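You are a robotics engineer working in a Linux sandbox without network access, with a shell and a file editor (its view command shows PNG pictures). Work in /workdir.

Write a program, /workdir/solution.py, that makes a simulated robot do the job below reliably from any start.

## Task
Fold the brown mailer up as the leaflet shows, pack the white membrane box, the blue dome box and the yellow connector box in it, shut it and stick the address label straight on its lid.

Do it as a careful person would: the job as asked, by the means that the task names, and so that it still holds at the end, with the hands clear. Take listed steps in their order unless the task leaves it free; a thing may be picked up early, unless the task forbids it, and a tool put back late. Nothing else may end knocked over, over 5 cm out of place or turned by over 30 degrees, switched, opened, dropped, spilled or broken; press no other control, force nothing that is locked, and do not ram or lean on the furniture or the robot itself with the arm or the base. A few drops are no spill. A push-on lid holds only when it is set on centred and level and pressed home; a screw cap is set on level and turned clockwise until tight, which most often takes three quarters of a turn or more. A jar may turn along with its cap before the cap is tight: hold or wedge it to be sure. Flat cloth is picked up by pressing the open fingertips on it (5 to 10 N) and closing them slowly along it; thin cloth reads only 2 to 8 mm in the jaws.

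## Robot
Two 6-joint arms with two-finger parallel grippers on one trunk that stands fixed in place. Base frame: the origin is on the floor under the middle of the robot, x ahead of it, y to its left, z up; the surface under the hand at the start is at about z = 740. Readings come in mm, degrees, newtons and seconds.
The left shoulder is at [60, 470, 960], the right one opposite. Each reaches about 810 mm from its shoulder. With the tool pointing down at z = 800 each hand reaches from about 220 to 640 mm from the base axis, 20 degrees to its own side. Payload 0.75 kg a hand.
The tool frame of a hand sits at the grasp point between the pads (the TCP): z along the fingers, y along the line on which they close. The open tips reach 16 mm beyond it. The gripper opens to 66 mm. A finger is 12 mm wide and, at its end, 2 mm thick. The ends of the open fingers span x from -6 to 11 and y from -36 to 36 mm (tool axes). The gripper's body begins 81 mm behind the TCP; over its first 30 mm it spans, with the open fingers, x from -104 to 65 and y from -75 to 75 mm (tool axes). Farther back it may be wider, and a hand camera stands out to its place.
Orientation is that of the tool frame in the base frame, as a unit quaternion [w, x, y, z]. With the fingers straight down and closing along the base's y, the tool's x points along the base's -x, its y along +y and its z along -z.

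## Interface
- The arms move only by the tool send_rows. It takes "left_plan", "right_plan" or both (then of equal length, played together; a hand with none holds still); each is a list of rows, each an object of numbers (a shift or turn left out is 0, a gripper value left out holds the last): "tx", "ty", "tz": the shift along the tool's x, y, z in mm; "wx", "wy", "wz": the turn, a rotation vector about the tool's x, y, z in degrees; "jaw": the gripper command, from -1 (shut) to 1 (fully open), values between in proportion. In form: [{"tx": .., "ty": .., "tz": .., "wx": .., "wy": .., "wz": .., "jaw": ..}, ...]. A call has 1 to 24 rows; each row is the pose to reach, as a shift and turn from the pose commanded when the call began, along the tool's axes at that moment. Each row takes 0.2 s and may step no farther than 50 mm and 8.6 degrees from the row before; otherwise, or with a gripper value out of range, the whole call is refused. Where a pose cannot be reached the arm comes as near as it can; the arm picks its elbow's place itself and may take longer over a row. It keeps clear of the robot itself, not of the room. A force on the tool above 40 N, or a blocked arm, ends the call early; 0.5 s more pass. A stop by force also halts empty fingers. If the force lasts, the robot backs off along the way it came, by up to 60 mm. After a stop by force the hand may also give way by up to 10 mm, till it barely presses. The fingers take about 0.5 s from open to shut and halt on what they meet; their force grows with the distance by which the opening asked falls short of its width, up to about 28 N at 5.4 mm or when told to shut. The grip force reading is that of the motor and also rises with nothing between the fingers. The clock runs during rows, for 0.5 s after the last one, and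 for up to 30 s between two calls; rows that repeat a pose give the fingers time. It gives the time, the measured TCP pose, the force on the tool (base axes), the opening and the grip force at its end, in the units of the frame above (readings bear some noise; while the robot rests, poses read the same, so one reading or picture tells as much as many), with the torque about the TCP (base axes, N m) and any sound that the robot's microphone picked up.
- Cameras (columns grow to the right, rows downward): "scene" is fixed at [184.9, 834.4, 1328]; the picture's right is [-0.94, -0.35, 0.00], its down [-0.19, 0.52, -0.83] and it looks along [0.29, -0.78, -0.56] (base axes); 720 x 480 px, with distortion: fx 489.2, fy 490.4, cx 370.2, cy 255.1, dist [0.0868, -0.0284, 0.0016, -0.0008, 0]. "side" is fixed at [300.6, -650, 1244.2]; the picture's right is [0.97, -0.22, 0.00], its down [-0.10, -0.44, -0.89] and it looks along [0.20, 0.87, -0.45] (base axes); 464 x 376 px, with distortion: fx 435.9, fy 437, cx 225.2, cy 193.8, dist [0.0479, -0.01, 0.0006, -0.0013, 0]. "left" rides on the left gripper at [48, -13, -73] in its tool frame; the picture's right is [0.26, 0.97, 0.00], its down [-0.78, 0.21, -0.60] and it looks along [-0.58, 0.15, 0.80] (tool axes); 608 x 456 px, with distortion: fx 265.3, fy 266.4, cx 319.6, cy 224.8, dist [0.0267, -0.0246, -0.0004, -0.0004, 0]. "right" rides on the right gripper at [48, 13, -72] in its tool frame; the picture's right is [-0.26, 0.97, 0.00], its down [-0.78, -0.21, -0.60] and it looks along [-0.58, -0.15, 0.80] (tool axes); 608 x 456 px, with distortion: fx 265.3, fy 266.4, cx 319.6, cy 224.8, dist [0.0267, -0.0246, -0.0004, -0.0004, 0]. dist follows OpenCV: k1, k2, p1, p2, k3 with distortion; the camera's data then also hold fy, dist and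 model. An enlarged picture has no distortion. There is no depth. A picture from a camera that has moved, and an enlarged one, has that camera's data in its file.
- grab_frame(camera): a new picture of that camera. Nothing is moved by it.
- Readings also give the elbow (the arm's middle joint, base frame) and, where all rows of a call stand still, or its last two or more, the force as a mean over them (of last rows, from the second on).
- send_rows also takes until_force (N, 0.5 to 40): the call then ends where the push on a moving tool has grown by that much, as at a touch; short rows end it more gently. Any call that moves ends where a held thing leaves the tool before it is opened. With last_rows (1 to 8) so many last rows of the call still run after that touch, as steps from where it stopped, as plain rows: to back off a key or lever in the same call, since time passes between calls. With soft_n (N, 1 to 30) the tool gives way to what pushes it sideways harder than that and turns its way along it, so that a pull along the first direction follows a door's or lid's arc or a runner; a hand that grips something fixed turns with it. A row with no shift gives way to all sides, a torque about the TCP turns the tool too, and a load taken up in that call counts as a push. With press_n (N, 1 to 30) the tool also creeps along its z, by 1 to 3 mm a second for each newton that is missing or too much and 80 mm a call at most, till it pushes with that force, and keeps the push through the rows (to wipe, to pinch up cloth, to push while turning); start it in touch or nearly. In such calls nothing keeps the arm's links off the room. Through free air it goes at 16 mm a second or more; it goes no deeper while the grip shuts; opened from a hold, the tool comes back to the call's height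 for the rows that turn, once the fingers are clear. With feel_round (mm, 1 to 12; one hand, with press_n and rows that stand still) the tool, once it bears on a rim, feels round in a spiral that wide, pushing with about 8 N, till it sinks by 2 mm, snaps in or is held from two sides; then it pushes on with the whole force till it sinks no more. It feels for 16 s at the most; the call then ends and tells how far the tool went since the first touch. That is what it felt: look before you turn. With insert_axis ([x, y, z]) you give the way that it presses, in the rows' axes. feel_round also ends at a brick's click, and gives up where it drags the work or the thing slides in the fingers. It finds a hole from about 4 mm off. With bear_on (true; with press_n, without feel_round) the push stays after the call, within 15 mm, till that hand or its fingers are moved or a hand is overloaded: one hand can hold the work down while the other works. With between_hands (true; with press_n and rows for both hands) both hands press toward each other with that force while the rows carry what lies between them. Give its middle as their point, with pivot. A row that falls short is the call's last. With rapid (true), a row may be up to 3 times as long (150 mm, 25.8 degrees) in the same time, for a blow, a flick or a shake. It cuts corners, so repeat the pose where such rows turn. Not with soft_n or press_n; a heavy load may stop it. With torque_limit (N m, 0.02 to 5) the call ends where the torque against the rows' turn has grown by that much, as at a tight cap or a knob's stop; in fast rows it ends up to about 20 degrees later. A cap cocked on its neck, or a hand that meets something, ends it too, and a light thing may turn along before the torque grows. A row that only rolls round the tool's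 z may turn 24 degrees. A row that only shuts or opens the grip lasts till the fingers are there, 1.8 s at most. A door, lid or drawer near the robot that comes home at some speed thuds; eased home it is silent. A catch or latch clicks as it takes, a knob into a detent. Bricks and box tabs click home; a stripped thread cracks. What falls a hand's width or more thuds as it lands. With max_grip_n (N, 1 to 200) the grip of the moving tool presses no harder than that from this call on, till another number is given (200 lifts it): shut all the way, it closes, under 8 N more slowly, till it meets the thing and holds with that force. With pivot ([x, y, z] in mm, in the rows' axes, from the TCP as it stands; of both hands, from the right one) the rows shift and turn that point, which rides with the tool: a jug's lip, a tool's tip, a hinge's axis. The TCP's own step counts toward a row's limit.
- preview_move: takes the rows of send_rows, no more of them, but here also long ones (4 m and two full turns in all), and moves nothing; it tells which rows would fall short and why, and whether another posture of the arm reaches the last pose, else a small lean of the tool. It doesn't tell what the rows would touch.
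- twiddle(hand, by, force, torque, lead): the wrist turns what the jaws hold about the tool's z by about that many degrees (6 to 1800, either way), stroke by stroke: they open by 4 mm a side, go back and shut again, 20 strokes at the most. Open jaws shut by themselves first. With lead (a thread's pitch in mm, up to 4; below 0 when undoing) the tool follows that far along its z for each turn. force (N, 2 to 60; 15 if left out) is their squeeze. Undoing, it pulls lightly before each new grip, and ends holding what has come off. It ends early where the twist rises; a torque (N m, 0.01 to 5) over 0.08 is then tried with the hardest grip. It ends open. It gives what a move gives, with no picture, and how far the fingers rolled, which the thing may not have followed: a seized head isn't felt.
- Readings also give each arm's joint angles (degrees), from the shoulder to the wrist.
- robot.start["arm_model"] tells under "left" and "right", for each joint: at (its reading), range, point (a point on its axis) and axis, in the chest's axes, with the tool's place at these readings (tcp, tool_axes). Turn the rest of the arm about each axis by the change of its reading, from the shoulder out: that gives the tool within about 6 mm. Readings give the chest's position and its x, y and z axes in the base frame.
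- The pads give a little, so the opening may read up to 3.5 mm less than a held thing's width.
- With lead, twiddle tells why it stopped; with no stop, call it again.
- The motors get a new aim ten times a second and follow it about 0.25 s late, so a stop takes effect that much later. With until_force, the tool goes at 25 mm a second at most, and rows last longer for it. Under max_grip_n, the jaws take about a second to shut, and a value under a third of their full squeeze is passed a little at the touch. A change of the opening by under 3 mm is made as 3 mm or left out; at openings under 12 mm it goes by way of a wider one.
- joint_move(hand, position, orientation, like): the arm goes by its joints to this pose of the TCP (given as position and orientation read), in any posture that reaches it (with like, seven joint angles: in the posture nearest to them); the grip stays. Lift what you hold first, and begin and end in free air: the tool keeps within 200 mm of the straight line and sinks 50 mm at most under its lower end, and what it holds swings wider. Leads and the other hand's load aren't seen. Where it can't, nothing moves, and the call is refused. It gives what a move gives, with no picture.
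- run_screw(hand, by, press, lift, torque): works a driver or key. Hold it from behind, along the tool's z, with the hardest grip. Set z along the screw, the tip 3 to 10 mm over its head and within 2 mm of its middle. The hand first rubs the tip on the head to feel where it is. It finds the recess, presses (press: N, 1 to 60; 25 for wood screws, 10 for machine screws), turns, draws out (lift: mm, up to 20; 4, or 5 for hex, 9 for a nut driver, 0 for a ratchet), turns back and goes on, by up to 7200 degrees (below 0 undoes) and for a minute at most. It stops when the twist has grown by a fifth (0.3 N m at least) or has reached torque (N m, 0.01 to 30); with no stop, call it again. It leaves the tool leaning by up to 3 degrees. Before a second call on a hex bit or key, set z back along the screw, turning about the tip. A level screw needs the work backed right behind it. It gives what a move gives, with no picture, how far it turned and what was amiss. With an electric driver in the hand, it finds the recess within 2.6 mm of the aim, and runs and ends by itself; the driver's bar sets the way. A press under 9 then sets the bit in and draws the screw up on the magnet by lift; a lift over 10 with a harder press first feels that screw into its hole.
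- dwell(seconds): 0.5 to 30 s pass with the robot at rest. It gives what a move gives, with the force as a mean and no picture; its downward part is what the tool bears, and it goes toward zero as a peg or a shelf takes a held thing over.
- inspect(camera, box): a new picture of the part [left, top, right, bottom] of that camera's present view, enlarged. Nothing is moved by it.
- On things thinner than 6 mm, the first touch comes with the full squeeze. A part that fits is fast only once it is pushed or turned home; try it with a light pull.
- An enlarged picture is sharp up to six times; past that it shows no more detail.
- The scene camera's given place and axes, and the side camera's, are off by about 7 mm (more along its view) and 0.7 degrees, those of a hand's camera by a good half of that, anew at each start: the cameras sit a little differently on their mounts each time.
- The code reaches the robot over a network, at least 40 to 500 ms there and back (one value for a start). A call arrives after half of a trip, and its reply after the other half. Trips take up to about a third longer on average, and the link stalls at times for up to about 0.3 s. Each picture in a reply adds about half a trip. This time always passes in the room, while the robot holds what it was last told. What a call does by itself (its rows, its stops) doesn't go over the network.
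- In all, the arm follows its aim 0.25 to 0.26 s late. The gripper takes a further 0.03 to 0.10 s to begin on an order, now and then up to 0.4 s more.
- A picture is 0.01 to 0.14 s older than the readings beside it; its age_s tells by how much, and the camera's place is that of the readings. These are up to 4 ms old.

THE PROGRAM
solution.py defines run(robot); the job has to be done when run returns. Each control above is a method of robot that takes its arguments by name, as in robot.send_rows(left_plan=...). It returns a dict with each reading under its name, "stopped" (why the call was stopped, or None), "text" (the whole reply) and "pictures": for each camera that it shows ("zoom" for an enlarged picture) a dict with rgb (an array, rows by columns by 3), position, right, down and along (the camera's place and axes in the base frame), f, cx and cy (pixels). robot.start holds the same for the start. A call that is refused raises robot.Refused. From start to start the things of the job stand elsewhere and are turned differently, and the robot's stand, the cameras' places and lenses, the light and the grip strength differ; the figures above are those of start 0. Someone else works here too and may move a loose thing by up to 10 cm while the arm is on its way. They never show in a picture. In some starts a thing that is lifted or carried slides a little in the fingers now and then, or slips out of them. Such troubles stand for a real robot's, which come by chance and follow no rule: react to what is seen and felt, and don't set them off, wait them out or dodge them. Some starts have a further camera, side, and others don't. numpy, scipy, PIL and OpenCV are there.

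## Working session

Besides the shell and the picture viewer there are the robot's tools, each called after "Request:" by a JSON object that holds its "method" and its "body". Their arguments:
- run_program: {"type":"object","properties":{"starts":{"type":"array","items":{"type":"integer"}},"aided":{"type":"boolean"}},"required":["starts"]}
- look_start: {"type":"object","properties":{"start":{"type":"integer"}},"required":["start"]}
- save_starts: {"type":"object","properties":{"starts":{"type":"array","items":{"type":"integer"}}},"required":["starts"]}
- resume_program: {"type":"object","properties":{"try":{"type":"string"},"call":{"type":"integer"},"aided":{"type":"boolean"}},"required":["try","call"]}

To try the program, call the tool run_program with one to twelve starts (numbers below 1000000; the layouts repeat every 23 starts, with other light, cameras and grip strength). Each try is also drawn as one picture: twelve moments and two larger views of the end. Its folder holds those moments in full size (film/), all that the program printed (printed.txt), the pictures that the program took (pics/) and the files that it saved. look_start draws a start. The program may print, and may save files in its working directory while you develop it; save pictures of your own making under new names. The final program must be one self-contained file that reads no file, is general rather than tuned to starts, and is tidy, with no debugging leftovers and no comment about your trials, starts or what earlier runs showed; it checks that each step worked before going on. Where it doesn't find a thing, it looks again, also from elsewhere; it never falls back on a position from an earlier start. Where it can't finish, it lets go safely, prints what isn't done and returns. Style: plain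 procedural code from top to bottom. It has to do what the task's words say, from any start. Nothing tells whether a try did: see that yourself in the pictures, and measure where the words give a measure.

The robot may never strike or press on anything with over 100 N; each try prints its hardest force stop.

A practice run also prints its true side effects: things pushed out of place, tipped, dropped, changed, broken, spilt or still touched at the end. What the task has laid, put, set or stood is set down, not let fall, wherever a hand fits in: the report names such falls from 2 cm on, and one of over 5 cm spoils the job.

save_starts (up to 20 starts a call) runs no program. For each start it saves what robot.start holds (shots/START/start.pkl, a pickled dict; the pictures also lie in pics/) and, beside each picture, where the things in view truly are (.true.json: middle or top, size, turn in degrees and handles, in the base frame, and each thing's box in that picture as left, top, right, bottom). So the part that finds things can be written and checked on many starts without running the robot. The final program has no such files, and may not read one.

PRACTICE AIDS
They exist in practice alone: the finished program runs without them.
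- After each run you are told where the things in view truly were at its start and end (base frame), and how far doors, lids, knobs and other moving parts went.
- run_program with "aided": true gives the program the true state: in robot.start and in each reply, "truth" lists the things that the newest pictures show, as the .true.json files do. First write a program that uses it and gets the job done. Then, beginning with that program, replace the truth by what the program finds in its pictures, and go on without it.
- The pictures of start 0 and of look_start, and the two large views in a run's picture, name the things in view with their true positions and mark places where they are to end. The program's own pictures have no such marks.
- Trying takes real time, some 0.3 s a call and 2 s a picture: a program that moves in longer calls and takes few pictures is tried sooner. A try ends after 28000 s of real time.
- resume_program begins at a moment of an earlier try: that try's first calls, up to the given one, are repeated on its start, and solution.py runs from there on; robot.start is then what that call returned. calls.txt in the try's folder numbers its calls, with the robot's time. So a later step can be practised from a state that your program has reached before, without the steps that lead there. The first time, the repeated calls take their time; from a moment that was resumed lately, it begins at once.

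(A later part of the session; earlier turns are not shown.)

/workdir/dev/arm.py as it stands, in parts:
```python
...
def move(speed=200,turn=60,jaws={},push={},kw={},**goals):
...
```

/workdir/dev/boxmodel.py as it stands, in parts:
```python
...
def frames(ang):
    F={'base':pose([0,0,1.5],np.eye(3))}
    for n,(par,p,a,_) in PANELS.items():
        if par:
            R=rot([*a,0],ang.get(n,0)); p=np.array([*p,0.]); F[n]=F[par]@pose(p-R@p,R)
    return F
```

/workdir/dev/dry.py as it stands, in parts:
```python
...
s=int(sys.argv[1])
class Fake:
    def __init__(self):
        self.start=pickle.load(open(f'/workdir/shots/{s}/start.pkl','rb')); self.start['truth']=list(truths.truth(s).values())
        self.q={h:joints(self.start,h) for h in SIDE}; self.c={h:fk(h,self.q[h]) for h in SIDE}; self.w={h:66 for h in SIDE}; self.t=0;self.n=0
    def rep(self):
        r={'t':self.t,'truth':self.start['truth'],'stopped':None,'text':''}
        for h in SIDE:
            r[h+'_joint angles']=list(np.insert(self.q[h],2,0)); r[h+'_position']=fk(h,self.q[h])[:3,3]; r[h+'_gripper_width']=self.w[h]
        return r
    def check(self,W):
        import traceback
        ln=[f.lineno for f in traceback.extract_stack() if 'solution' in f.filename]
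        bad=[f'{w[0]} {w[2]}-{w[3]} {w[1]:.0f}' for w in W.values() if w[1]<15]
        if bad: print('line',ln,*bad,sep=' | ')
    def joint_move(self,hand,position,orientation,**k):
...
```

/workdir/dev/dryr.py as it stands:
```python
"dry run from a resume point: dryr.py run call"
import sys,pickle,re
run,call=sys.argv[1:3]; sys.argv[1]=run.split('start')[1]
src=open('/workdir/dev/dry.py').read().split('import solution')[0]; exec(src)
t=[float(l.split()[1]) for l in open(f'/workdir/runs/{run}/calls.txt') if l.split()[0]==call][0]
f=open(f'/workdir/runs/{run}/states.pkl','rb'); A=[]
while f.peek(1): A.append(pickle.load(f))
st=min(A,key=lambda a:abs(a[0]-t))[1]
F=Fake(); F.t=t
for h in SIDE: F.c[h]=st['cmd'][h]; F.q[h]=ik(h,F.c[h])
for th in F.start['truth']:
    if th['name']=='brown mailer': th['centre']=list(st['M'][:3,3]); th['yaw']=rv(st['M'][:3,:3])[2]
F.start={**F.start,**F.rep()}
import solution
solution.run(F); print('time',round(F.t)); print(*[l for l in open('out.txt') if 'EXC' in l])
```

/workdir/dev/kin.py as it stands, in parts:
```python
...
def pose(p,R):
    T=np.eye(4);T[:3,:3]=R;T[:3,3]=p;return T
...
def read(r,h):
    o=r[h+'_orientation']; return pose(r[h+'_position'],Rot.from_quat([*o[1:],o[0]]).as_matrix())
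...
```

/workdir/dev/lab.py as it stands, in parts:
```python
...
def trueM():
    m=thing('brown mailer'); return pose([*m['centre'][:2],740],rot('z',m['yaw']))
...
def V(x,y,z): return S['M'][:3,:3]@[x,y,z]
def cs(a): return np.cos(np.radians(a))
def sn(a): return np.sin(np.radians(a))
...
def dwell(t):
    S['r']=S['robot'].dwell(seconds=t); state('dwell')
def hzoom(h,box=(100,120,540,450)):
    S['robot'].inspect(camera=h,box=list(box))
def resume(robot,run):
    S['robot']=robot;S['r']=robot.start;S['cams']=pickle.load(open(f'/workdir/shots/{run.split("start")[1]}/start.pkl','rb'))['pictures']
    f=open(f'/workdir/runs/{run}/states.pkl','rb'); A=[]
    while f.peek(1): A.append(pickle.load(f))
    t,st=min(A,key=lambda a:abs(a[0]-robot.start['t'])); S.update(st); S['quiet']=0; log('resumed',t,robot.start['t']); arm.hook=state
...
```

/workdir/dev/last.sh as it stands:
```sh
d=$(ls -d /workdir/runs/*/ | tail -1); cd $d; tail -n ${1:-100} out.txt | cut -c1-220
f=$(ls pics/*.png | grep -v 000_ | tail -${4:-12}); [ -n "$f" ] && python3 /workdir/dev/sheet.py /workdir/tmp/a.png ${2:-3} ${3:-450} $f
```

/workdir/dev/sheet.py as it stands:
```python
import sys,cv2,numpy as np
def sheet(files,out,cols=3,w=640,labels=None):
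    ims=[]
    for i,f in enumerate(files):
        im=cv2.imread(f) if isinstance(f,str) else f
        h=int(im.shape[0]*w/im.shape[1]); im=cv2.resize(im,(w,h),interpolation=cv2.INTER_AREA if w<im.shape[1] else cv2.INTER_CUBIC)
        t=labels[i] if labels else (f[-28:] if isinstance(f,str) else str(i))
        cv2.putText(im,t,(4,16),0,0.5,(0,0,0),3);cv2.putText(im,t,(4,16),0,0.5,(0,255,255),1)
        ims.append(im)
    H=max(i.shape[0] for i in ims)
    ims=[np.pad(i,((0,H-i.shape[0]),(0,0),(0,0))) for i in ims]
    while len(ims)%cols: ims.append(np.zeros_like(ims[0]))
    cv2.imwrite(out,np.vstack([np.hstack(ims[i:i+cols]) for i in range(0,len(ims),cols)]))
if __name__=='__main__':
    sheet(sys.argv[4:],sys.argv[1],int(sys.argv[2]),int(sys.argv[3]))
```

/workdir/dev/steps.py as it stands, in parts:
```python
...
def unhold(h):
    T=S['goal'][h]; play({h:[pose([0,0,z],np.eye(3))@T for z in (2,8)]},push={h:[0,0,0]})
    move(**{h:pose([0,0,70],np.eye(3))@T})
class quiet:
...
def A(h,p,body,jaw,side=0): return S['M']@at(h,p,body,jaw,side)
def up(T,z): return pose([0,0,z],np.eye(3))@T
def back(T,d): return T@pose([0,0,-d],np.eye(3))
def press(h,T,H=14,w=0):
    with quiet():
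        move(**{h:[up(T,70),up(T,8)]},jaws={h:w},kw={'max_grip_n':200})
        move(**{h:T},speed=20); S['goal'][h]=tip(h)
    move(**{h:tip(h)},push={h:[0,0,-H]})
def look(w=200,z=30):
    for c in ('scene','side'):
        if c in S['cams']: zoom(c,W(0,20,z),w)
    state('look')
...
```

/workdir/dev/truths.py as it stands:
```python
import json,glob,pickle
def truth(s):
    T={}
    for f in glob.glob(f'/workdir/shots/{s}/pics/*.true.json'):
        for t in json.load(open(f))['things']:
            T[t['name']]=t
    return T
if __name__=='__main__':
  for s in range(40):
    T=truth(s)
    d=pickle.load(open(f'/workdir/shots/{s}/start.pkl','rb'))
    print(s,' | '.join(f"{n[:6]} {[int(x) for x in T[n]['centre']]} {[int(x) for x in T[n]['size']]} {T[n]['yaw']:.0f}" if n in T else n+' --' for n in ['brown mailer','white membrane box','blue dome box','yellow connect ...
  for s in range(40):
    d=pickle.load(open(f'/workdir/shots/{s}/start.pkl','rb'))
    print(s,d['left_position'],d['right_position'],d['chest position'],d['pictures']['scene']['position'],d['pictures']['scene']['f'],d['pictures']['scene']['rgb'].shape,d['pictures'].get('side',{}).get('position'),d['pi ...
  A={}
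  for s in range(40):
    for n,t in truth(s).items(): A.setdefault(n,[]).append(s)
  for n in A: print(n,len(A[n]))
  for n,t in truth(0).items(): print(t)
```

Request:
{"method": "resume_program", "body": {"try": "028_start12", "call": 87, "aided": true}}

```text
start 12: the program ran to its end; ended at 147 s after 32 calls; force stops 0; side effects: none; picture: runs/029_start12/film.png
truly, at the start (base frame, mm): brown mailer middle [395.0, 18.0, 741.0], turned -88.0 degrees; white membrane box middle [310.0, 208.0, 748.0], turned -102.0 degrees; brown mailer inside top [399.0, 18.0, 743.0], turned -88.0 degrees; blue dome box middle [494.0, 276.0, 748.0], turned -14.0 degrees; yellow connector box middle [623.0, 177.0, 748.0], turned -95.0 degrees; address label middle [299.0, -358.0, 815.0], turned -80.0 degrees; brown mailer right front ear middle [328.0, -95.0, 741.0], turned to -0.0 degrees (shut 90.0, open 0.0); brown mailer right outer wall middle [400.0, -100.0, 741.0], turned to -0.0 degrees (shut 90.0, open 0.0); brown mailer right wall top middle [401.0, -128.0, 741.0], turned to 0.0 degrees (shut 90.0, open 0.0); brown mailer right inner wall middle [402.0, -155.0, 741.0], turned to 0.0 degrees (shut 90.0, open 0.0); brown mailer front wall middle [322.0, 15.0, 741.0], turned to 0.0 degrees (shut 90.0, open 0.0); brown mailer right back ear middle [471.0, -90.0, 741.0], turned to 0.0 degrees (shut 90.0, open 0.0); brown mailer back wall middle [468.0, 21.0, 741.0], turned to -0.0 degrees (shut 90.0, open 0.0); brown mailer left inner wall middle [388.0, 191.0, 741.0], turned to 0.0 degrees (shut 90.0, open 0.0); brown mailer left wall top middle [389.0, 164.0, 741.0], turned to 0.0 degrees (shut 90.0, open 0.0); brown mailer right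 lid wing middle [544.0, -76.0, 741.0], turned to 0.0 degrees (shut 90.0, open 0.0)
truly, at the end (base frame, mm): brown mailer middle [343.0, 33.0, 741.0], turned -94.0 degrees; white membrane box middle [329.0, 422.0, 748.0], turned -180.0 degrees; brown mailer inside top [347.0, 33.0, 743.0], turned -94.0 degrees; blue dome box middle [515.0, 200.0, 748.0], turned -12.0 degrees; yellow connector box middle [623.0, 177.0, 748.0], turned -95.0 degrees; address label middle [299.0, -358.0, 815.0], turned -80.0 degrees; brown mailer left lid wing middle [460.0, 125.0, 809.0], turned to -1.4 degrees (shut 90.0, open 0.0); brown mailer left back ear middle [419.0, 139.0, 753.0], turned to -0.0 degrees (shut 90.0, open 0.0); brown mailer tuck flap middle [481.0, 24.0, 870.0], turned to -0.3 degrees (shut 90.0, open 0.0); brown mailer left inner wall middle [354.0, 204.0, 750.0], turned to 19.5 degrees (shut 90.0, open 0.0); brown mailer lid middle [453.0, 26.0, 808.0], turned to 36.9 degrees (shut 90.0, open 0.0); brown mailer left wall top middle [353.0, 179.0, 742.0], turned to 0.8 degrees (shut 90.0, open 0.0); brown mailer left outer wall middle [351.0, 151.0, 742.0], turned to 0.4 degrees (shut 90.0, open 0.0); brown mailer right lid wing middle [447.0, -73.0, 809.0], turned to 1.3 degrees (shut 90.0, open 0.0); brown mailer back wall middle [413.0, 28.0, 754.0], turned to 29.2 degrees (shut 90.0, open 0.0); brown mailer left front ear middle [293.0, 147.0, 763.0], turned to 0.1 degrees (shut 90.0, open 0.0)
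truly, parts that move: brown mailer right front ear turns from 90 (shut) to 0 (open) degrees: -0 at the start, -0 to 0.4 on the way, 0.2 at the end; brown mailer right outer wall turns from 90 (shut) to 0 (open) degrees: -0 at the start, -0 to 2.9 on the way, 1.8 at the end; brown mailer right wall top turns from 90 (shut) to 0 (open) degrees: 0 at the start, 0 to 0.8 on the way, 0.8 at the end; brown mailer right inner wall turns from 90 (shut) to 0 (open) degrees: 0 at the start, 0 to 20.1 on the way, 20 at the end; brown mailer front wall turns from 90 (shut) to 0 (open) degrees: 0 at the start, 0 to 132.2 on the way, 68.1 at the end; brown mailer right back ear turns from 90 (shut) to 0 (open) degrees: 0 at the start, 0 to 1.4 on the way, 1.3 at the end; brown mailer back wall turns from 90 (shut) to 0 (open) degrees: -0 at the start, -0 to 62 on the way, 29.2 at the end; brown mailer left inner wall turns from 90 (shut) to 0 (open) degrees: 0 at the start, 0 to 19.5 on the way, 19.5 at the end
```

```bash
bash /workdir/dev/last.sh 100 4 400
```

```text
resumed 111.4 111.4
11  r47,-42,5 e6,6,1 w2/20 F4 l-138,151,22 e2,2,-0 w65/0 F6 373,26,741,-77,0 fw=84
13  r47,-49,30 e2,-0,-2 w2/20 F-2 364,25,775,-75,14 fw=82 rbe=1 row=3
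13 look r47,-49,30 e2,-0,-2 w2/20 F-2 365,25,776,-75,14 
14  l-61,149,22 e1,1,0 w66/0 F4  
15  l-64,146,41 e-2,-0,-4 w55/0 F1 r42,-46,6 e1,2,1 w2/20 F2 366,30,751,-76,11 bw=2 fw=100 row=1
16  r41,-48,3 e1,0,-1 w30/0 F-1 370,33,751,-75,11 fw=69
16  r65,-57,89 e1,-1,-2 w30/0 F-1  
16 look r65,-57,89 e1,-1,-2 w30/0 F-1  
18  r1,12,25 e1,-0,-0 w0/13 F1  
19  r1,13,3 e1,1,0 w0/14 F9 l-65,140,34 e-3,1,-8 w56/1 F-7 368,31,742,-74,1 bw=15 l=8
20  r1,13,2 e0,-0,-1 w0/14 F15 368,31,741,-74,0 bw=17
21  l-65,122,64 e-3,2,-7 w13/1 F-6  bw=36 l=9
21  l-67,97,85 e-5,5,-6 w13/2 F-7 367,31,741,-73,0 bw=56
21  l-78,75,87 e-17,22,-14 w14/3 F-11 358,32,741,-68,0 bw=58 l=8 llw=7
22  l-77,77,90 e-15,20,-10 w6/18 F-3 358,32,743,-68,1 llw=2
22 look l-77,77,90 e-15,20,-10 w6/18 F-3  
23  r-1,8,7 e-1,-4,-3 w0/14 F-2 360,25,745,-66,2 bw=57 l=11 llw=-2
23  r59,1,215 e1,-0,-0 w0/14 F-2 346,13,747,-69,4 bw=54 low=1 rlw=1
25  l-61,32,100 e1,0,1 w5/18 F-1 335,10,749,-74,4 bw=62 l=20 low=3
25  l-61,4,91 e1,-0,-0 w5/16 F3 315,16,746,-83,3 bw=59 l=43
25  l-61,-14,80 e1,-1,-1 w3/12 F4 301,26,744,-91,1 bw=51 l=72 low=2
25  l-62,-26,68 e0,1,1 w2/12 F5 294,34,742,-95,0 bw=46 l=92
26 look l-62,-26,68 e0,1,1 w2/12 F5  
27  l-63,80,93 e-1,-1,-3 w2/12 F0 344,32,752,-95,7 bw=29 l=36
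28  l-62,100,89 e-0,1,-1 w40/0 F0 343,33,741,-94,0 
28  l-141,106,112 e-3,-0,-4 w40/0 F-4  
28 look l-141,106,112 e-3,-0,-4 w40/0 F-4  
```

View /workdir/tmp/a.png

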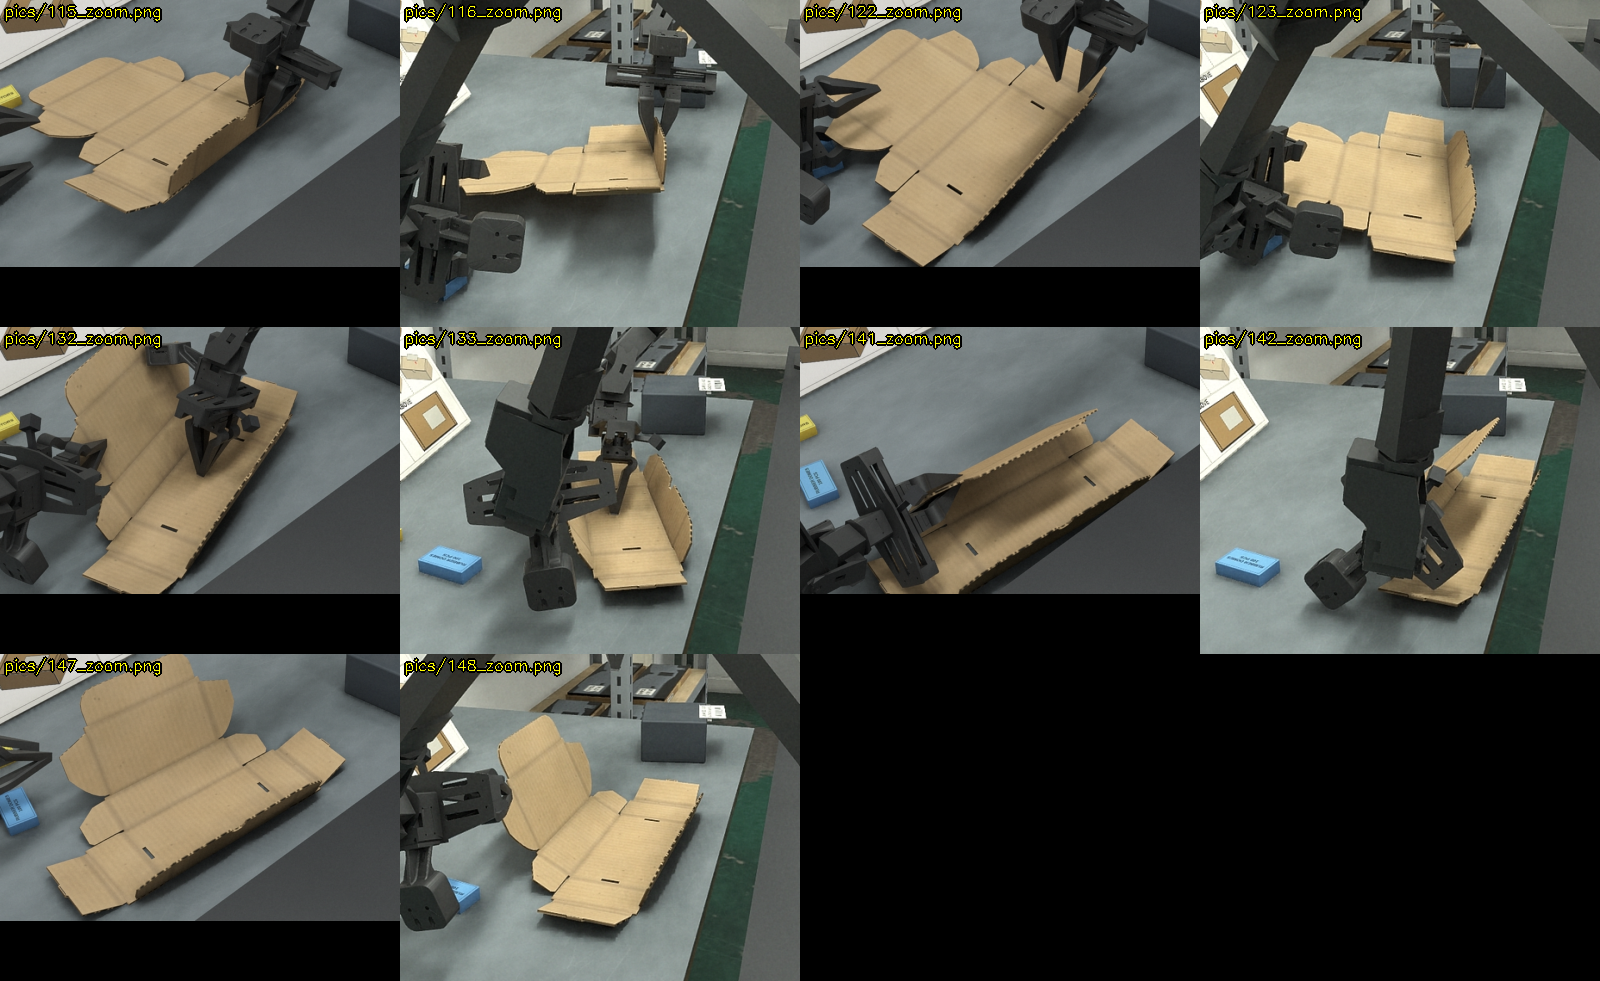

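```bash
cd /workdir/dev
cat > ../solution.py <<'E'
import sys
sys.path.insert(0,'/workdir/dev')
from steps import *
@safe
def run(robot):
    resume(robot,'029_start12'); h='right'; ang=S['ang']={'front':69,'left inner':20,'right inner':20}
    M=S['M']
    def K(a,w,e=4,x=62,z=0):
        return up(M@frames({'back':a})['back']@at('left',(x,148,-1.5),(cs(20)*cs(e),sn(20)*cs(e),sn(e)),(0,0,-1),w/2),z)
    N=lambda a,f=2:V(0,-f*sn(a),f*cs(a))
    B=lambda z:A(h,(0,3,z),(.55,-.25,1),(1,0,0))
    move(right=[A(h,(30,-10,90),(.3,-.1,1),(0,1,0))@pose([0,0,0],rot('z',180)),B(80),B(25)],jaws={h:0})
    move(right=B(3),left=K(25,56),push={h:[0,0,-6],'left':N(25)},speed=20); S['goal'][h]=tip(h)
    move(right=tip(h),push={h:[0,0,-15]})
    for a in (45,65,85): ang['back']=a+6; move(left=[K(a-10,20),K(a,12)],jaws={'left':12},turn=25,push={'left':N(a)})
    move(left=K(85,3,0),jaws={'left':0},speed=8); ang['back']=50
    move(left=[K(70,3,0),K(50,3,0)],push={'left':[0,0,0]})
    move(right=B(10),push={h:[0,0,0]},speed=20); move(right=B(70))
    M=S['M']=pose([365,30,740],rot('z',-90)); move(left=K(50,3,0))
    press(h,A(h,(128,-5,3),(.7,-.4,1),(1,0,0)))
    for a in (70,90,105,118,130): ang['back']=a+6; move(left=K(a,3,0),turn=25,push={'left':N(a)})
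    look(260); ang['back']=70
    move(left=[K(a,3,0) for a in (115,100,85,70)],turn=50,push={'left':[0,0,0]})
    move(left=K(70,3,0),jaws={'left':40}); move(left=back(K(70,3,0),80)); unhold(h); look(200)
E
grep -n "" ../runs/029_start12/calls.txt | sed -n 86,100p | tr '\n' ';'; python3 dryr.py 029_start12 95
```

```text
86:86 109.6 s send_rows;87:87 111.4 s send_rows;88:88 115.5 s send_rows;89:89 117.0 s send_rows;90:90 117.1 s inspect;91:91 117.2 s inspect;92:92 118.5 s send_rows;93:93 120.6 s send_rows;94:94 121.8 s send_rows;95:95 123.0 s send_rows;96:96 123.1 s inspect;97:97 123.2 s inspect;98:98 126.2 s send_rows;99:99 128.0 s send_rows;100:100 128.8 s send_rows;line | [12] | left rail-table 11 | right joint-[  54.0   43.0   85.0   32.0   26.0 -170.0] 9
line | [13] | left rail-table 6 | right joint-[  54.0   46.0   85.0   35.0   24.0 -173.0] 3
line | [14] | left rail-table 7 | right joint-[  54.0   46.0   85.0   35.0   24.0 -173.0] 3
line | [15] | left rail-table 9 | right joint-[  54.0   46.0   85.0   35.0   24.0 -173.0] 3
line | [15] | right joint-[  54.0   46.0   85.0   35.0   24.0 -173.0] 3
line | [15] | right cam-lid -1 | right joint-[  54.0   46.0   85.0   35.0   24.0 -173.0] 3
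line | [16] | right cam-lid -1 | right joint-[  54.0   46.0   85.0   35.0   24.0 -173.0] 3
line | [17] | left d405-table 13 | right joint-[  54.0   46.0   85.0   35.0   24.0 -173.0] 3
line | [18] | left d405-table 13 | right joint-[  54.0   45.0   85.0   34.0   25.0 -172.0] 5
line | [18] | left d405-table 13
line | [19] | left d405-table 13
line | [20] | left d405-table 13 | right joint-[  48.0   31.0  122.0  146.0   14.0 -282.0] -215
line | [20] | left d405-table 13 | right joint-[  48.0   33.0  122.0  148.0   15.0 -285.0] -220
line | [20] | left d405-table 13 | right joint-[  48.0   33.0  122.0  148.0   15.0 -285.0] -220
line | [21] | left d405-table 15 | right joint-[  48.0   33.0  122.0  148.0   15.0 -285.0] -220
line | [21] | right joint-[  48.0   33.0  122.0  148.0   15.0 -285.0] -220
line | [21] | left d405-left inner 13 | right joint-[  48.0   33.0  122.0  148.0   15.0 -285.0] -220
line | [21] | left d405-left inner 12 | right rail-right wing 11 | right joint-[  48.0   33.0  122.0  148.0   15.0 -285.0] -220
line | [21] | left d405-left inner 10 | right rail-right wing 13 | right joint-[  48.0   33.0  122.0  148.0   15.0 -285.0] -220
line | [23] | left d405-left inner 9 | right joint-[  48.0   33.0  122.0  148.0   15.0 -285.0] -220
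line | [24] | right joint-[  48.0   33.0  122.0  148.0   15.0 -285.0] -220
line | [24] | right joint-[  48.0   33.0  122.0  148.0   15.0 -285.0] -220
line | [24] | right joint-[  48.0   31.0  122.0  146.0   13.0 -282.0] -215
line | [24] | right joint-[  48.0   21.0  122.0   99.0    8.0 -235.0] -121
time 155
```

```bash
cd /workdir/dev; python3 - <<'E'
s=open('../solution.py').read()
s=s.replace("A(h,(0,3,z),(.55,-.25,1),(1,0,0))","A(h,(0,3,z),(.25,-.3,1),(0,-1,0))").replace("A(h,(30,-10,90),(.3,-.1,1),(0,1,0))@pose([0,0,0],rot('z',180)),","")
s=s.replace("(128,-5,3),(.7,-.4,1),(1,0,0)","(132,-10,3),(.62,0,1),(0,-1,0)").replace("for a in (45,65,85)","for a in (45,60)").replace("K(85,3,0)","K(60,3,0)").replace("[K(70,3,0),K(50,3,0)]","K(35,3,0)").replace("move(left=K(50,3,0))","move(left=K(35,3,0))").replace("(70,90,105","(52,70,90,105")
open('../solution.py','w').write(s)
E
sed -i 's/if w\[1\]<15\]/if w[1]<(30 if w[2]=="joint" else 8)]/' dry.py; python3 dryr.py 029_start12 95
```

```text
line | [13] | left rail-table 6
line | [14] | left rail-table 7
line | [17] | left rail-table -1
line | [18] | left rail-table -1
line | [18] | left rail-table -1
line | [19] | left rail-table -1 | left joint-[ 19.0  64.0  67.0  83.0  81.0 106.0] 11
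line | [20] | left rail-table -1 | left joint-[ 19.0  64.0  67.0  83.0  81.0 106.0] 11
line | [20] | left rail-table -1 | left joint-[ 19.0  64.0  67.0  83.0  81.0 106.0] 11
line | [20] | left rail-table -1 | left joint-[ 19.0  64.0  67.0  83.0  81.0 106.0] 11
line | [21] | left d405-table 7 | left joint-[20.0 59.0 74.0 83.0 77.0 96.0] 22
time 153
```

```bash
cd /workdir/dev; sed -i 's/K(35,3,0)/K(50,3,0)/g; s/(52,70,90/(70,90/' ../solution.py; python3 dryr.py 029_start12 95
```

```text
line | [13] | left rail-table 6
line | [14] | left rail-table 7
line | [19] | left joint-[21.0 55.0 79.0 84.0 74.0 89.0] 30
line | [20] | left joint-[21.0 55.0 79.0 84.0 74.0 89.0] 30
line | [20] | left joint-[21.0 55.0 79.0 84.0 74.0 89.0] 30
line | [20] | left joint-[21.0 55.0 79.0 84.0 74.0 89.0] 30
time 152
```

Request:
{"method": "resume_program", "body": {"try": "029_start12", "call": 95, "aided": true}}

```text
start 12: the program ran to its end; ended at 152 s after 27 calls; force stops 0; side effects: none; picture: runs/030_start12/film.png
truly, at the start (base frame, mm): brown mailer middle [395.0, 18.0, 741.0], turned -88.0 degrees; white membrane box middle [310.0, 208.0, 748.0], turned -102.0 degrees; brown mailer inside top [399.0, 18.0, 743.0], turned -88.0 degrees; blue dome box middle [494.0, 276.0, 748.0], turned -14.0 degrees; yellow connector box middle [623.0, 177.0, 748.0], turned -95.0 degrees; address label middle [299.0, -358.0, 815.0], turned -80.0 degrees; brown mailer right front ear middle [328.0, -95.0, 741.0], turned to -0.0 degrees (shut 90.0, open 0.0); brown mailer right outer wall middle [400.0, -100.0, 741.0], turned to -0.0 degrees (shut 90.0, open 0.0); brown mailer right wall top middle [401.0, -128.0, 741.0], turned to 0.0 degrees (shut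 90.0, open 0.0); brown mailer right inner wall middle [402.0, -155.0, 741.0], turned to 0.0 degrees (shut 90.0, open 0.0); brown mailer front wall middle [322.0, 15.0, 741.0], turned to 0.0 degrees (shut 90.0, open 0.0); brown mailer right back ear middle [471.0, -90.0, 741.0], turned to 0.0 degrees (shut 90.0, open 0.0); brown mailer back wall middle [468.0, 21.0, 741.0], turned to -0.0 degrees (shut 90.0, open 0.0); brown mailer left inner wall middle [388.0, 191.0, 741.0], turned to 0.0 degrees (shut 90.0, open 0.0); brown mailer left wall top middle [389.0, 164.0, 741.0], turned to 0.0 degrees (shut 90.0, open 0.0); brown mailer right lid wing middle [544.0, -76.0, 741.0], turned to 0.0 degrees (shut 90.0, open 0.0)
truly, at the end (base frame, mm): brown mailer middle [360.0, 27.0, 742.0], turned -89.0 degrees; white membrane box middle [329.0, 422.0, 748.0], turned -180.0 degrees; brown mailer inside top [364.0, 27.0, 743.0], turned -89.0 degrees; blue dome box middle [515.0, 199.0, 748.0], turned -10.0 degrees; yellow connector box middle [623.0, 177.0, 748.0], turned -95.0 degrees; address label middle [299.0, -358.0, 815.0], turned -80.0 degrees; brown mailer left lid wing middle [453.0, 128.0, 826.0], turned to 0.9 degrees (shut 90.0, open 0.0); brown mailer right front ear middle [306.0, -85.0, 763.0], turned to 0.2 degrees (shut 90.0, open 0.0); brown mailer right inner wall middle [364.0, -144.0, 750.0], turned to 20.0 degrees (shut 90.0, open 0.0); brown mailer right wall top middle [363.0, -119.0, 742.0], turned to 1.3 degrees (shut 90.0, open 0.0); brown mailer right outer wall middle [363.0, -91.0, 742.0], turned to -0.0 degrees (shut 90.0, open 0.0); brown mailer right back ear middle [422.0, -83.0, 762.0], turned to 0.6 degrees (shut 90.0, open 0.0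); brown mailer right lid wing middle [457.0, -71.0, 826.0], turned to 1.3 degrees (shut 90.0, open 0.0); brown mailer left back ear middle [418.0, 139.0, 762.0], turned to -0.1 degrees (shut 90.0, open 0.0); brown mailer left inner wall middle [357.0, 198.0, 750.0], turned to 19.5 degrees (shut 90.0, open 0.0); brown mailer left wall top middle [357.0, 173.0, 742.0], turned to 0.2 degrees (shut 90.0, open 0.0)
truly, parts that move: brown mailer right front ear turns from 90 (shut) to 0 (open) degrees: -0 at the start, -0 to 0.2 on the way, 0.2 at the end; brown mailer right outer wall turns from 90 (shut) to 0 (open) degrees: -0 at the start, -0.4 to 2.9 on the way, -0 at the end; brown mailer right wall top turns from 90 (shut) to 0 (open) degrees: 0 at the start, 0 to 1.3 on the way, 1.3 at the end; brown mailer right inner wall turns from 90 (shut) to 0 (open) degrees: 0 at the start, 0 to 20.1 on the way, 20 at the end; brown mailer front wall turns from 90 (shut) to 0 (open) degrees: 0 at the start, 0 to 99.6 on the way, 68.3 at the end; brown mailer right back ear turns from 90 (shut) to 0 (open) degrees: 0 at the start, 0 to 1.4 on the way, 0.6 at the end; brown mailer back wall turns from 90 (shut) to 0 (open) degrees: -0 at the start, -0 to 64.8 on the way, 61.4 at the end; brown mailer left inner wall turns from 90 (shut) to 0 (open) degrees: 0 at the start, 0 to 19.5 on the way, 19.5 at the end
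```

```bash
bash /workdir/dev/last.sh 100 4 400
```

```text
resumed 123.0 123.0
12  r1,2,25 e1,-1,0 w0/16 F0  
13  r0,3,4 e0,-0,1 w0/15 F10 l-63,138,39 e-1,-1,-4 w56/1 F-6 367,29,743,-74,1 bw=17 l=8
14  r2,2,3 e2,-1,-1 w0/16 F15 366,28,741,-74,0 bw=19
15  l-62,117,68 e0,-3,-2 w13/1 F-6  bw=40
15  l-62,98,83 e-0,-1,-3 w13/1 F-4  bw=54
16  l-61,96,86 e1,-4,-1 w2/14 F0  bw=58 l=3
17  l-61,110,75 e1,-3,-2 w2/14 F2  bw=47
18  r0,1,7 e0,-2,-3 w0/16 F-2 365,29,743,-74,2 bw=42 l=5
18  r0,0,69 e0,-3,-1 w0/16 F-3  
19  l-62,111,76 e0,-2,-1 w2/14 F2 362,27,745,-89,3 bw=39
20  r130,-10,5 e0,0,-0 w0/15 F26 361,28,743,-89,1 bw=43
21  l-61,81,91 e1,-3,-4 w2/14 F-5 361,28,742,-89,0 bw=63 l=7 rwt=1
21  l-61,47,98 e1,-1,-3 w2/14 F-2  rlw=1
21  l-61,21,96 e1,-1,-1 w2/14 F0 361,28,741,-89,0 
21  l-60,-3,88 e2,-4,-1 w2/14 F5  
21  l-60,-21,75 e2,-5,-2 w2/14 F8  l=4
22 look l-60,-21,75 e2,-5,-2 w2/14 F8  
23  l-60,81,93 e2,-3,-2 w2/14 F1 361,28,743,-89,1 bw=65
24  l-62,102,88 e0,1,-0 w40/0 F2 361,28,742,-89,0 bw=61 l=1
24  l-138,112,110 e-1,1,-4 w40/0 F-3  
24  r130,-11,10 e1,-1,-3 w0/16 F-2 360,27,742,-89,0 
24  r130,-9,72 e0,1,-2 w0/16 F-2  
24 look r130,-9,72 e0,1,-2 w0/16 F-2  
```

View /workdir/tmp/a.png

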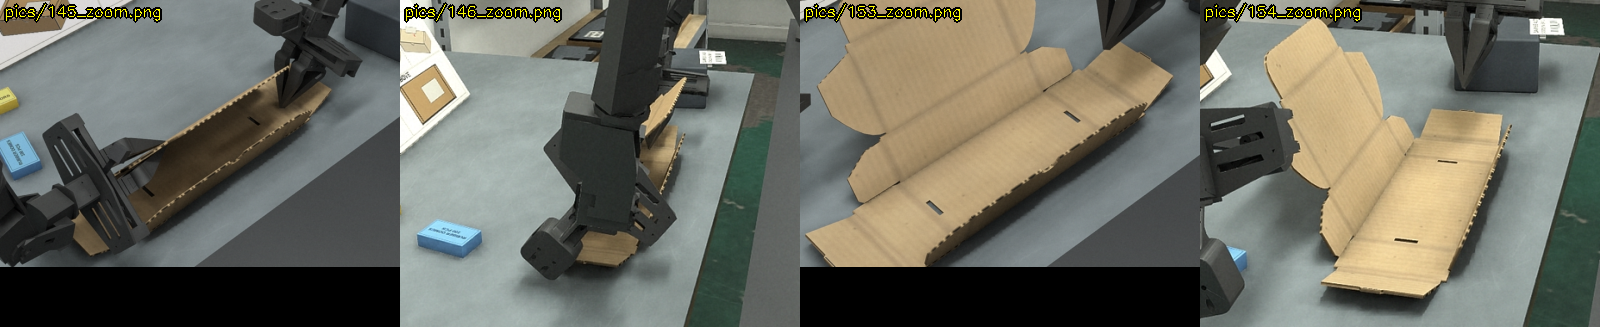

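```bash
cd /workdir/dev
cat > ../solution.py <<'E'
import sys
sys.path.insert(0,'/workdir/dev')
from steps import *
def ear(h,wall,a):
    s=1 if wall=='back' else -1; n=h+' '+wall+' ear'
    def E(e):
        F=frames({wall:a,'right '+wall+' ear':e})['right '+wall+' ear']
        return A(h,(F@[122,s*63,-7,1])[:3],(.47,-.08,1),(-1,0,0)),1.3*V(*(F[:3,2]*[SIDE[h],1,1]))
    T=E(-22)[0]; move(**{h:[back(T,70),T]},jaws={h:0})
    move(**{h:[E(e)[0] for e in (0,20,40,60)]},push={h:E(60)[1]},speed=60)
    move(**{h:[E(e)[0] for e in (80,100)]},push={h:E(100)[1]},speed=60)
    move(**{h:[E(e)[0] for e in (120,)]},push={h:E(120)[1]},speed=60); S['ang'][n]=60
    hzoom(h,(0,0,608,456))
    move(**{h:up(E(105)[0],45)},push={h:[0,0,0]})
@safe
def run(robot):
    resume(robot,'030_start12'); h='right'; ang=S['ang']={'front':68,'back':61,'left inner':20,'right inner':20}
    S['M']=trueM()
    move(left=A('left',(170,20,130),(.4,-.2,1),(-1,0,0)),right=A(h,(160,30,100),(.47,-.08,1),(-1,0,0)))
    press('left',A('left',(35,-8,3),(.47,-.2,1),(-1,0,0)))
    ear(h,'back',61); ear(h,'front',68); look(130)
    def I(a,c,s=12,off=0): return S['M']@frames({'right outer':a,'right inner':c})['right inner']@at(h,(149+s,0,off),(1,-.17,0),(0,0,1))
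    move(right=[up(I(0,78,10,-22),60),I(0,78,10,-22)],jaws={h:58})
    move(right=I(0,78),jaws={h:0},speed=18)
    for a,c in ((20,60),(45,40),(70,15),(88,0)): ang['right outer']=a; move(right=I(a,c),speed=40,push={h:V(-1.5*sn(a),0,1.5*cs(a))})
    look(130)
    move(right=I(50,35),push={h:[0,0,0]},speed=60); ang['right outer']=45; move(right=I(50,35),jaws={h:30}); move(right=up(I(50,35),55)); look(130)
E
tail -n 4 ../runs/030_start12/calls.txt; python3 dryr.py 030_start12 120
```

```text
119 150.6 s send_rows
120 151.5 s send_rows
121 151.6 s inspect
122 151.6 s inspect
line | [20] | left joint-[ 50.0  35.0 106.0  31.0  15.0  19.0] 29
line | [20] | left joint-[ 50.0  35.0 106.0  31.0  15.0  19.0] 29
line | [21, 9] | left joint-[ 50.0  35.0 106.0  31.0  15.0  19.0] 29
line | [21, 10] | left joint-[ 50.0  35.0 106.0  31.0  15.0  19.0] 29
line | [21, 11] | left joint-[ 50.0  35.0 106.0  31.0  15.0  19.0] 29
line | [21, 12] | left joint-[ 50.0  35.0 106.0  31.0  15.0  19.0] 29
line | [21, 14] | left joint-[ 50.0  35.0 106.0  31.0  15.0  19.0] 29
line | [21, 9] | left joint-[ 50.0  35.0 106.0  31.0  15.0  19.0] 29
line | [21, 10] | left joint-[ 50.0  35.0 106.0  31.0  15.0  19.0] 29
line | [21, 11] | left joint-[ 50.0  35.0 106.0  31.0  15.0  19.0] 29
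line | [21, 12] | left joint-[ 50.0  35.0 106.0  31.0  15.0  19.0] 29
line | [21, 14] | left joint-[ 50.0  35.0 106.0  31.0  15.0  19.0] 29
line | [23] | left joint-[ 50.0  35.0 106.0  31.0  15.0  19.0] 29
line | [24] | left joint-[ 50.0  35.0 106.0  31.0  15.0  19.0] 29
line | [25] | left joint-[ 50.0  35.0 106.0  31.0  15.0  19.0] 29
line | [25] | left joint-[ 50.0  35.0 106.0  31.0  15.0  19.0] 29
line | [25] | left joint-[ 50.0  35.0 106.0  31.0  15.0  19.0] 29
line | [25] | left joint-[ 50.0  35.0 106.0  31.0  15.0  19.0] 29
line | [27] | left joint-[ 50.0  35.0 106.0  31.0  15.0  19.0] 29
line | [27] | left joint-[ 50.0  35.0 106.0  31.0  15.0  19.0] 29
line | [27] | left joint-[ 50.0  35.0 106.0  31.0  15.0  19.0] 29
time 181
```

```bash
cd /workdir/dev; python3 - <<'E'
s=open('dry.py').read()
s=s.replace("        if bad: print","        bad=[b for b in bad if b not in SEEN]; SEEN.update(bad)\n        if bad: print").replace("class Fake","SEEN=set()\nclass Fake")
open('dry.py','w').write(s)
E
sed -i 's/(35,-8,3),(.47,-.2,1)/(35,-8,3),(.4,-.1,1)/' ../solution.py;  python3 dryr.py 030_start12 120
```

```text
time 181
```

Request:
{"method": "resume_program", "body": {"try": "030_start12", "call": 120, "aided": true}}

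```text
start 12: the program ran to its end; ended at 182 s after 31 calls; force stops 0; side effects: pk box is still touched; picture: runs/031_start12/film.png
truly, at the start (base frame, mm): brown mailer middle [395.0, 18.0, 741.0], turned -88.0 degrees; white membrane box middle [310.0, 208.0, 748.0], turned -102.0 degrees; brown mailer inside top [399.0, 18.0, 743.0], turned -88.0 degrees; blue dome box middle [494.0, 276.0, 748.0], turned -14.0 degrees; yellow connector box middle [623.0, 177.0, 748.0], turned -95.0 degrees; address label middle [299.0, -358.0, 815.0], turned -80.0 degrees; brown mailer right front ear middle [328.0, -95.0, 741.0], turned to -0.0 degrees (shut 90.0, open 0.0); brown mailer right outer wall middle [400.0, -100.0, 741.0], turned to -0.0 degrees (shut 90.0, open 0.0); brown mailer right wall top middle [401.0, -128.0, 741.0], turned to 0.0 degrees (shut 90.0, open 0.0); brown mailer right inner wall middle [402.0, -155.0, 741.0], turned to 0.0 degrees (shut 90.0, open 0.0); brown mailer front wall middle [322.0, 15.0, 741.0], turned to 0.0 degrees (shut 90.0, open 0.0); brown mailer right back ear middle [471.0, -90.0, 741.0], turned to 0.0 degrees (shut 90.0, open 0.0); brown mailer back wall middle [468.0, 21.0, 741.0], turned to -0.0 degrees (shut 90.0, open 0.0); brown mailer left inner wall middle [388.0, 191.0, 741.0], turned to 0.0 degrees (shut 90.0, open 0.0); brown mailer left wall top middle [389.0, 164.0, 741.0], turned to 0.0 degrees (shut 90.0, open 0.0); brown mailer right lid wing middle [544.0, -76.0, 741.0], turned to 0.0 degrees (shut 90.0, open 0.0)
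truly, at the end (base frame, mm): brown mailer middle [360.0, 28.0, 741.0], turned -89.0 degrees; white membrane box middle [329.0, 422.0, 748.0], turned -180.0 degrees; brown mailer inside top [364.0, 28.0, 743.0], turned -89.0 degrees; blue dome box middle [515.0, 199.0, 748.0], turned -10.0 degrees; yellow connector box middle [623.0, 177.0, 748.0], turned -95.0 degrees; address label middle [299.0, -358.0, 815.0], turned -80.0 degrees; brown mailer front wall middle [299.0, 27.0, 763.0], turned to 60.5 degrees (shut 90.0, open 0.0); brown mailer right inner wall middle [363.0, -116.0, 800.0], turned to 29.4 degrees (shut 90.0, open 0.0); brown mailer left outer wall middle [357.0, 146.0, 742.0], turned to 0.6 degrees (shut 90.0, open 0.0); brown mailer back wall middle [429.0, 30.0, 754.0], turned to 31.2 degrees (shut 90.0, open 0.0); brown mailer left front ear middle [297.0, 137.0, 762.0], turned to 0.0 degrees (shut 90.0, open 0.0); brown mailer right wall top middle [363.0, -106.0, 775.0], turned to 1.4 degrees (shut 90.0, open 0.0); brown mailer left back ear middle [425.0, 140.0, 753.0], turned to -0.1 degrees (shut 90.0, open 0.0); brown mailer left wall top middle [356.0, 174.0, 742.0], turned to 0.2 degrees (shut 90.0, open 0.0); brown mailer right front ear middle [318.0, -74.0, 770.0], turned to 58.4 degrees (shut 90.0, open 0.0); brown mailer right outer wall middle [363.0, -84.0, 757.0], turned to 39.5 degrees (shut 90.0, open 0.0)
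truly, parts that move: brown mailer right front ear turns from 90 (shut) to 0 (open) degrees: -0 at the start, -0 to 118.3 on the way, 58.4 at the end; brown mailer right outer wall turns from 90 (shut) to 0 (open) degrees: -0 at the start, -0.4 to 83.9 on the way, 39.5 at the end; brown mailer right wall top turns from 90 (shut) to 0 (open) degrees: 0 at the start, -2.7 to 9.9 on the way, 1.4 at the end; brown mailer right inner wall turns from 90 (shut) to 0 (open) degrees: 0 at the start, 0 to 66.1 on the way, 29.4 at the end; brown mailer front wall turns from 90 (shut) to 0 (open) degrees: 0 at the start, 0 to 78.2 on the way, 60.5 at the end; brown mailer right back ear turns from 90 (shut) to 0 (open) degrees: 0 at the start, -1.6 to 1.3 on the way, -1.5 at the end; brown mailer back wall turns from 90 (shut) to 0 (open) degrees: -0 at the start, -0 to 64.8 on the way, 31.2 at the end; brown mailer left inner wall turns from 90 (shut) to 0 (open) degrees: 0 at the start, 0 to 19.5 on the way, 19.5 at the end
```

```bash
bash /workdir/dev/last.sh 100 4 400
```

```text
resumed 151.5 151.5
19  l-188,20,123 e1,-1,-0 w40/0 F-1 r159,30,99 e-1,0,-1 w0/16 F-2  
20  l-36,-10,3 e-0,0,-0 w0/16 F14 361,27,741,-89,0 
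9  r125,86,11 e8,14,5 w0/16 F5 361,28,741,-88,0 bw=16 rbe=-2
10  r107,26,24 e-5,-8,-2 w0/16 F-3  bw=31
11  r88,22,31 e-3,-4,1 w0/16 F1  
12  r79,26,31 e-1,-2,1 w0/15 F2  
14  r89,26,72 e1,-1,-3 w0/16 F-1  
9  r118,-70,7 e1,1,-1 w0/16 F3  rfe=5
10  r110,-33,23 e-2,-2,-1 w0/16 F1  fw=78 rfe=53
11  r90,-26,27 e-1,-2,-0 w0/16 F1  fw=76 rfe=89
12  r79,-28,25 e-1,-3,-1 w0/16 F1  fw=70 rfe=118
14  r90,-24,70 e2,-1,-2 w0/15 F-2  fw=63 rfe=59
21 look r90,-24,70 e2,-1,-2 w0/15 F-2  
23  r201,0,0 e0,0,-0 w58/0 F8  
24  r150,4,16 e-2,4,3 w2/20 F5 360,28,741,-88,0 riw=66 rwt=10
25  r145,3,33 e-2,3,1 w2/20 F-5  riw=52 row=17 rwt=9
25  r131,2,54 e-2,2,1 w2/20 F-2  riw=37 row=43 rwt=5
25  r114,1,67 e0,1,1 w2/20 F1 360,28,741,-89,0 fw=61 rfe=75 riw=20 row=66 rwt=0
25  r96,1,71 e1,1,2 w2/20 F1  rfe=86 riw=8 row=84 rwt=-3
26 look r96,1,71 e1,1,2 w2/20 F1  
27  r130,2,56 e-0,2,0 w2/20 F-4  rfe=61 riw=36 row=46 rwt=2
27  r131,-1,55 e1,-1,-1 w30/0 F-1  rfe=58 riw=29 row=40
27  r130,-1,112 e0,-1,1 w30/0 F-2  
27 look r130,-1,112 e0,-1,1 w30/0 F-2  
```

View /workdir/tmp/a.png

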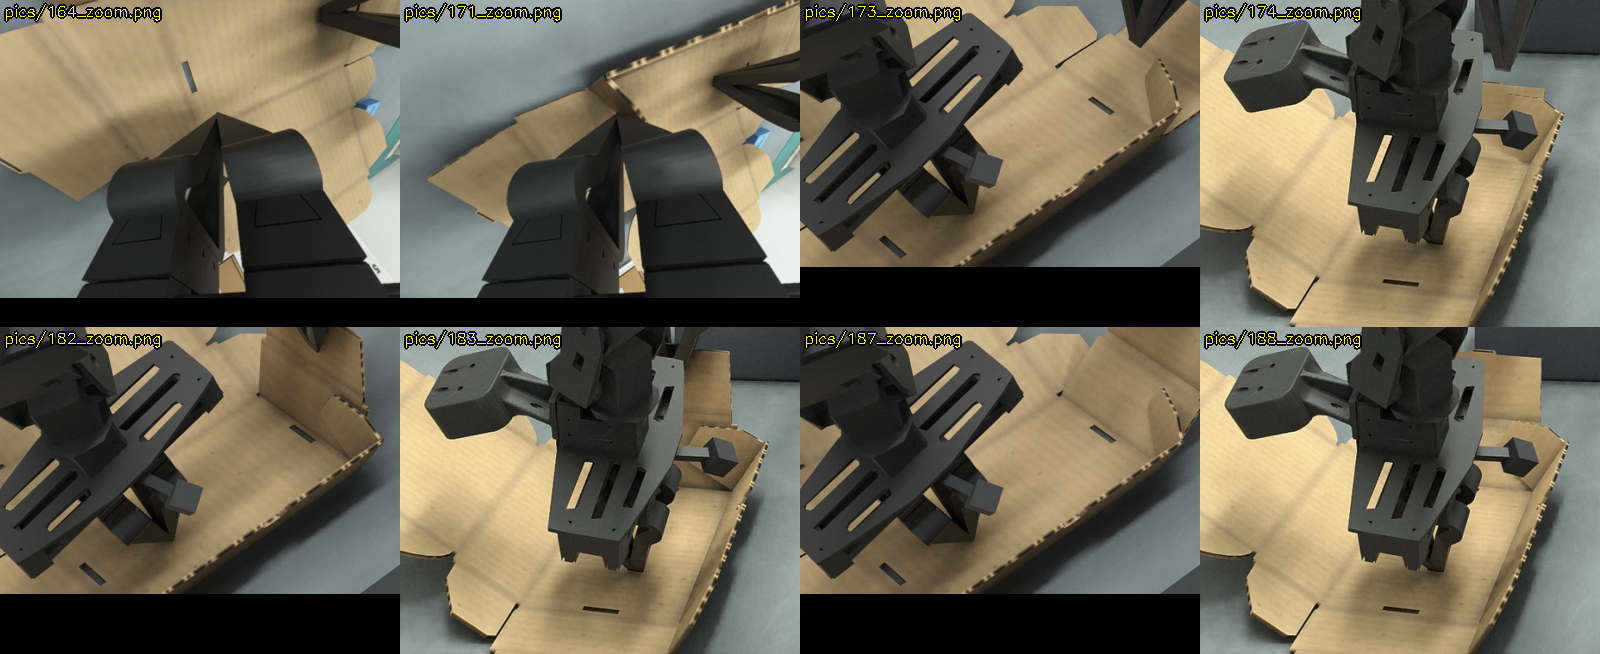

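```bash
cd /workdir/dev
cat > ../solution.py <<'E'
import sys
sys.path.insert(0,'/workdir/dev')
from steps import *
def ear(h,wall,a):
    s=1 if wall=='back' else -1; n=h+' '+wall+' ear'; U=lambda p:A(h,p,(.47,-.08,1),(-1,0,0))
    def E(e):
        F=frames({wall:a,'right '+wall+' ear':e})['right '+wall+' ear']
        return U((F@[122,s*63,-7,1])[:3]),1.3*V(*(F[:3,2]*[SIDE[h],1,1]))
    with quiet():
        move(**{h:[U((150,s*78,75)),U((150,s*78,14)),U((124,s*78,12))]},jaws={h:0},speed=120)
        move(**{h:[E(e)[0] for e in (0,20,40,60)]},push={h:E(60)[1]},speed=60)
    move(**{h:[E(e)[0] for e in (80,100,122)]},push={h:E(120)[1]},speed=60); S['ang'][n]=60
    move(**{h:up(E(105)[0],45)},push={h:[0,0,0]})
@safe
def run(robot):
    resume(robot,'031_start12'); h='right'; ang=S['ang']
    ear(h,'back',61); ear(h,'front',68)
    def I(a,c,s=12,off=0): return S['M']@frames({'right outer':a,'right inner':c})['right inner']@at(h,(149+s,0,off),(1,-.17,0),(0,0,1))
    move(right=[up(I(0,78,14,-22),60),I(0,78,14,-22)],jaws={h:58})
    move(right=I(0,78),jaws={h:0},speed=18)
    move(right=[I(a,c) for a,c in ((20,60),(45,40),(70,15),(90,0))],speed=50,push={h:V(-1.5,0,0)}); ang['right outer']=88
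    look(130)
    move(right=I(50,35),push={h:[0,0,0]},speed=60); ang['right outer']=45; move(right=I(50,35),jaws={h:30}); move(right=up(I(50,35),45))
    U=lambda x,z,t=0,w=0:A(h,(x,0,z),(np.tan(np.radians(t)),-.17,1),(-1,0,0),w/2)
    move(right=[U(170,100),U(168,55)],jaws={h:0})
    for x,z in ((140,55),(115,60),(95,62),(80,62),(68,58),(62,50)): move(right=U(x,z,10),push={h:V(-2,0,0)},speed=40)
    look(110)
    move(right=U(62,50,12,46),jaws={h:46},speed=20,push={h:V(0,0,-2)})
    for x,z,t,w in ((62,40,8,42),(63,30,4,38),(66,20,0,32),(70,10,0,28)): move(right=U(x,z,t,w),jaws={h:w},speed=20)
    look(110); hzoom(h)
    for w in (20,14,10,0): move(right=U(90-w/2,10,0,w),jaws={h:w},speed=20,push={h:[0,0,0]}); dwell(.5)
    hzoom(h)
    move(right=U(70,10,0,40),jaws={h:40}); move(right=U(70,100,0,40)); look(110)
E
python3 dryr.py 031_start12 124
```

```text
line | [17, 10] | right rail-right wing 6
time 201
```

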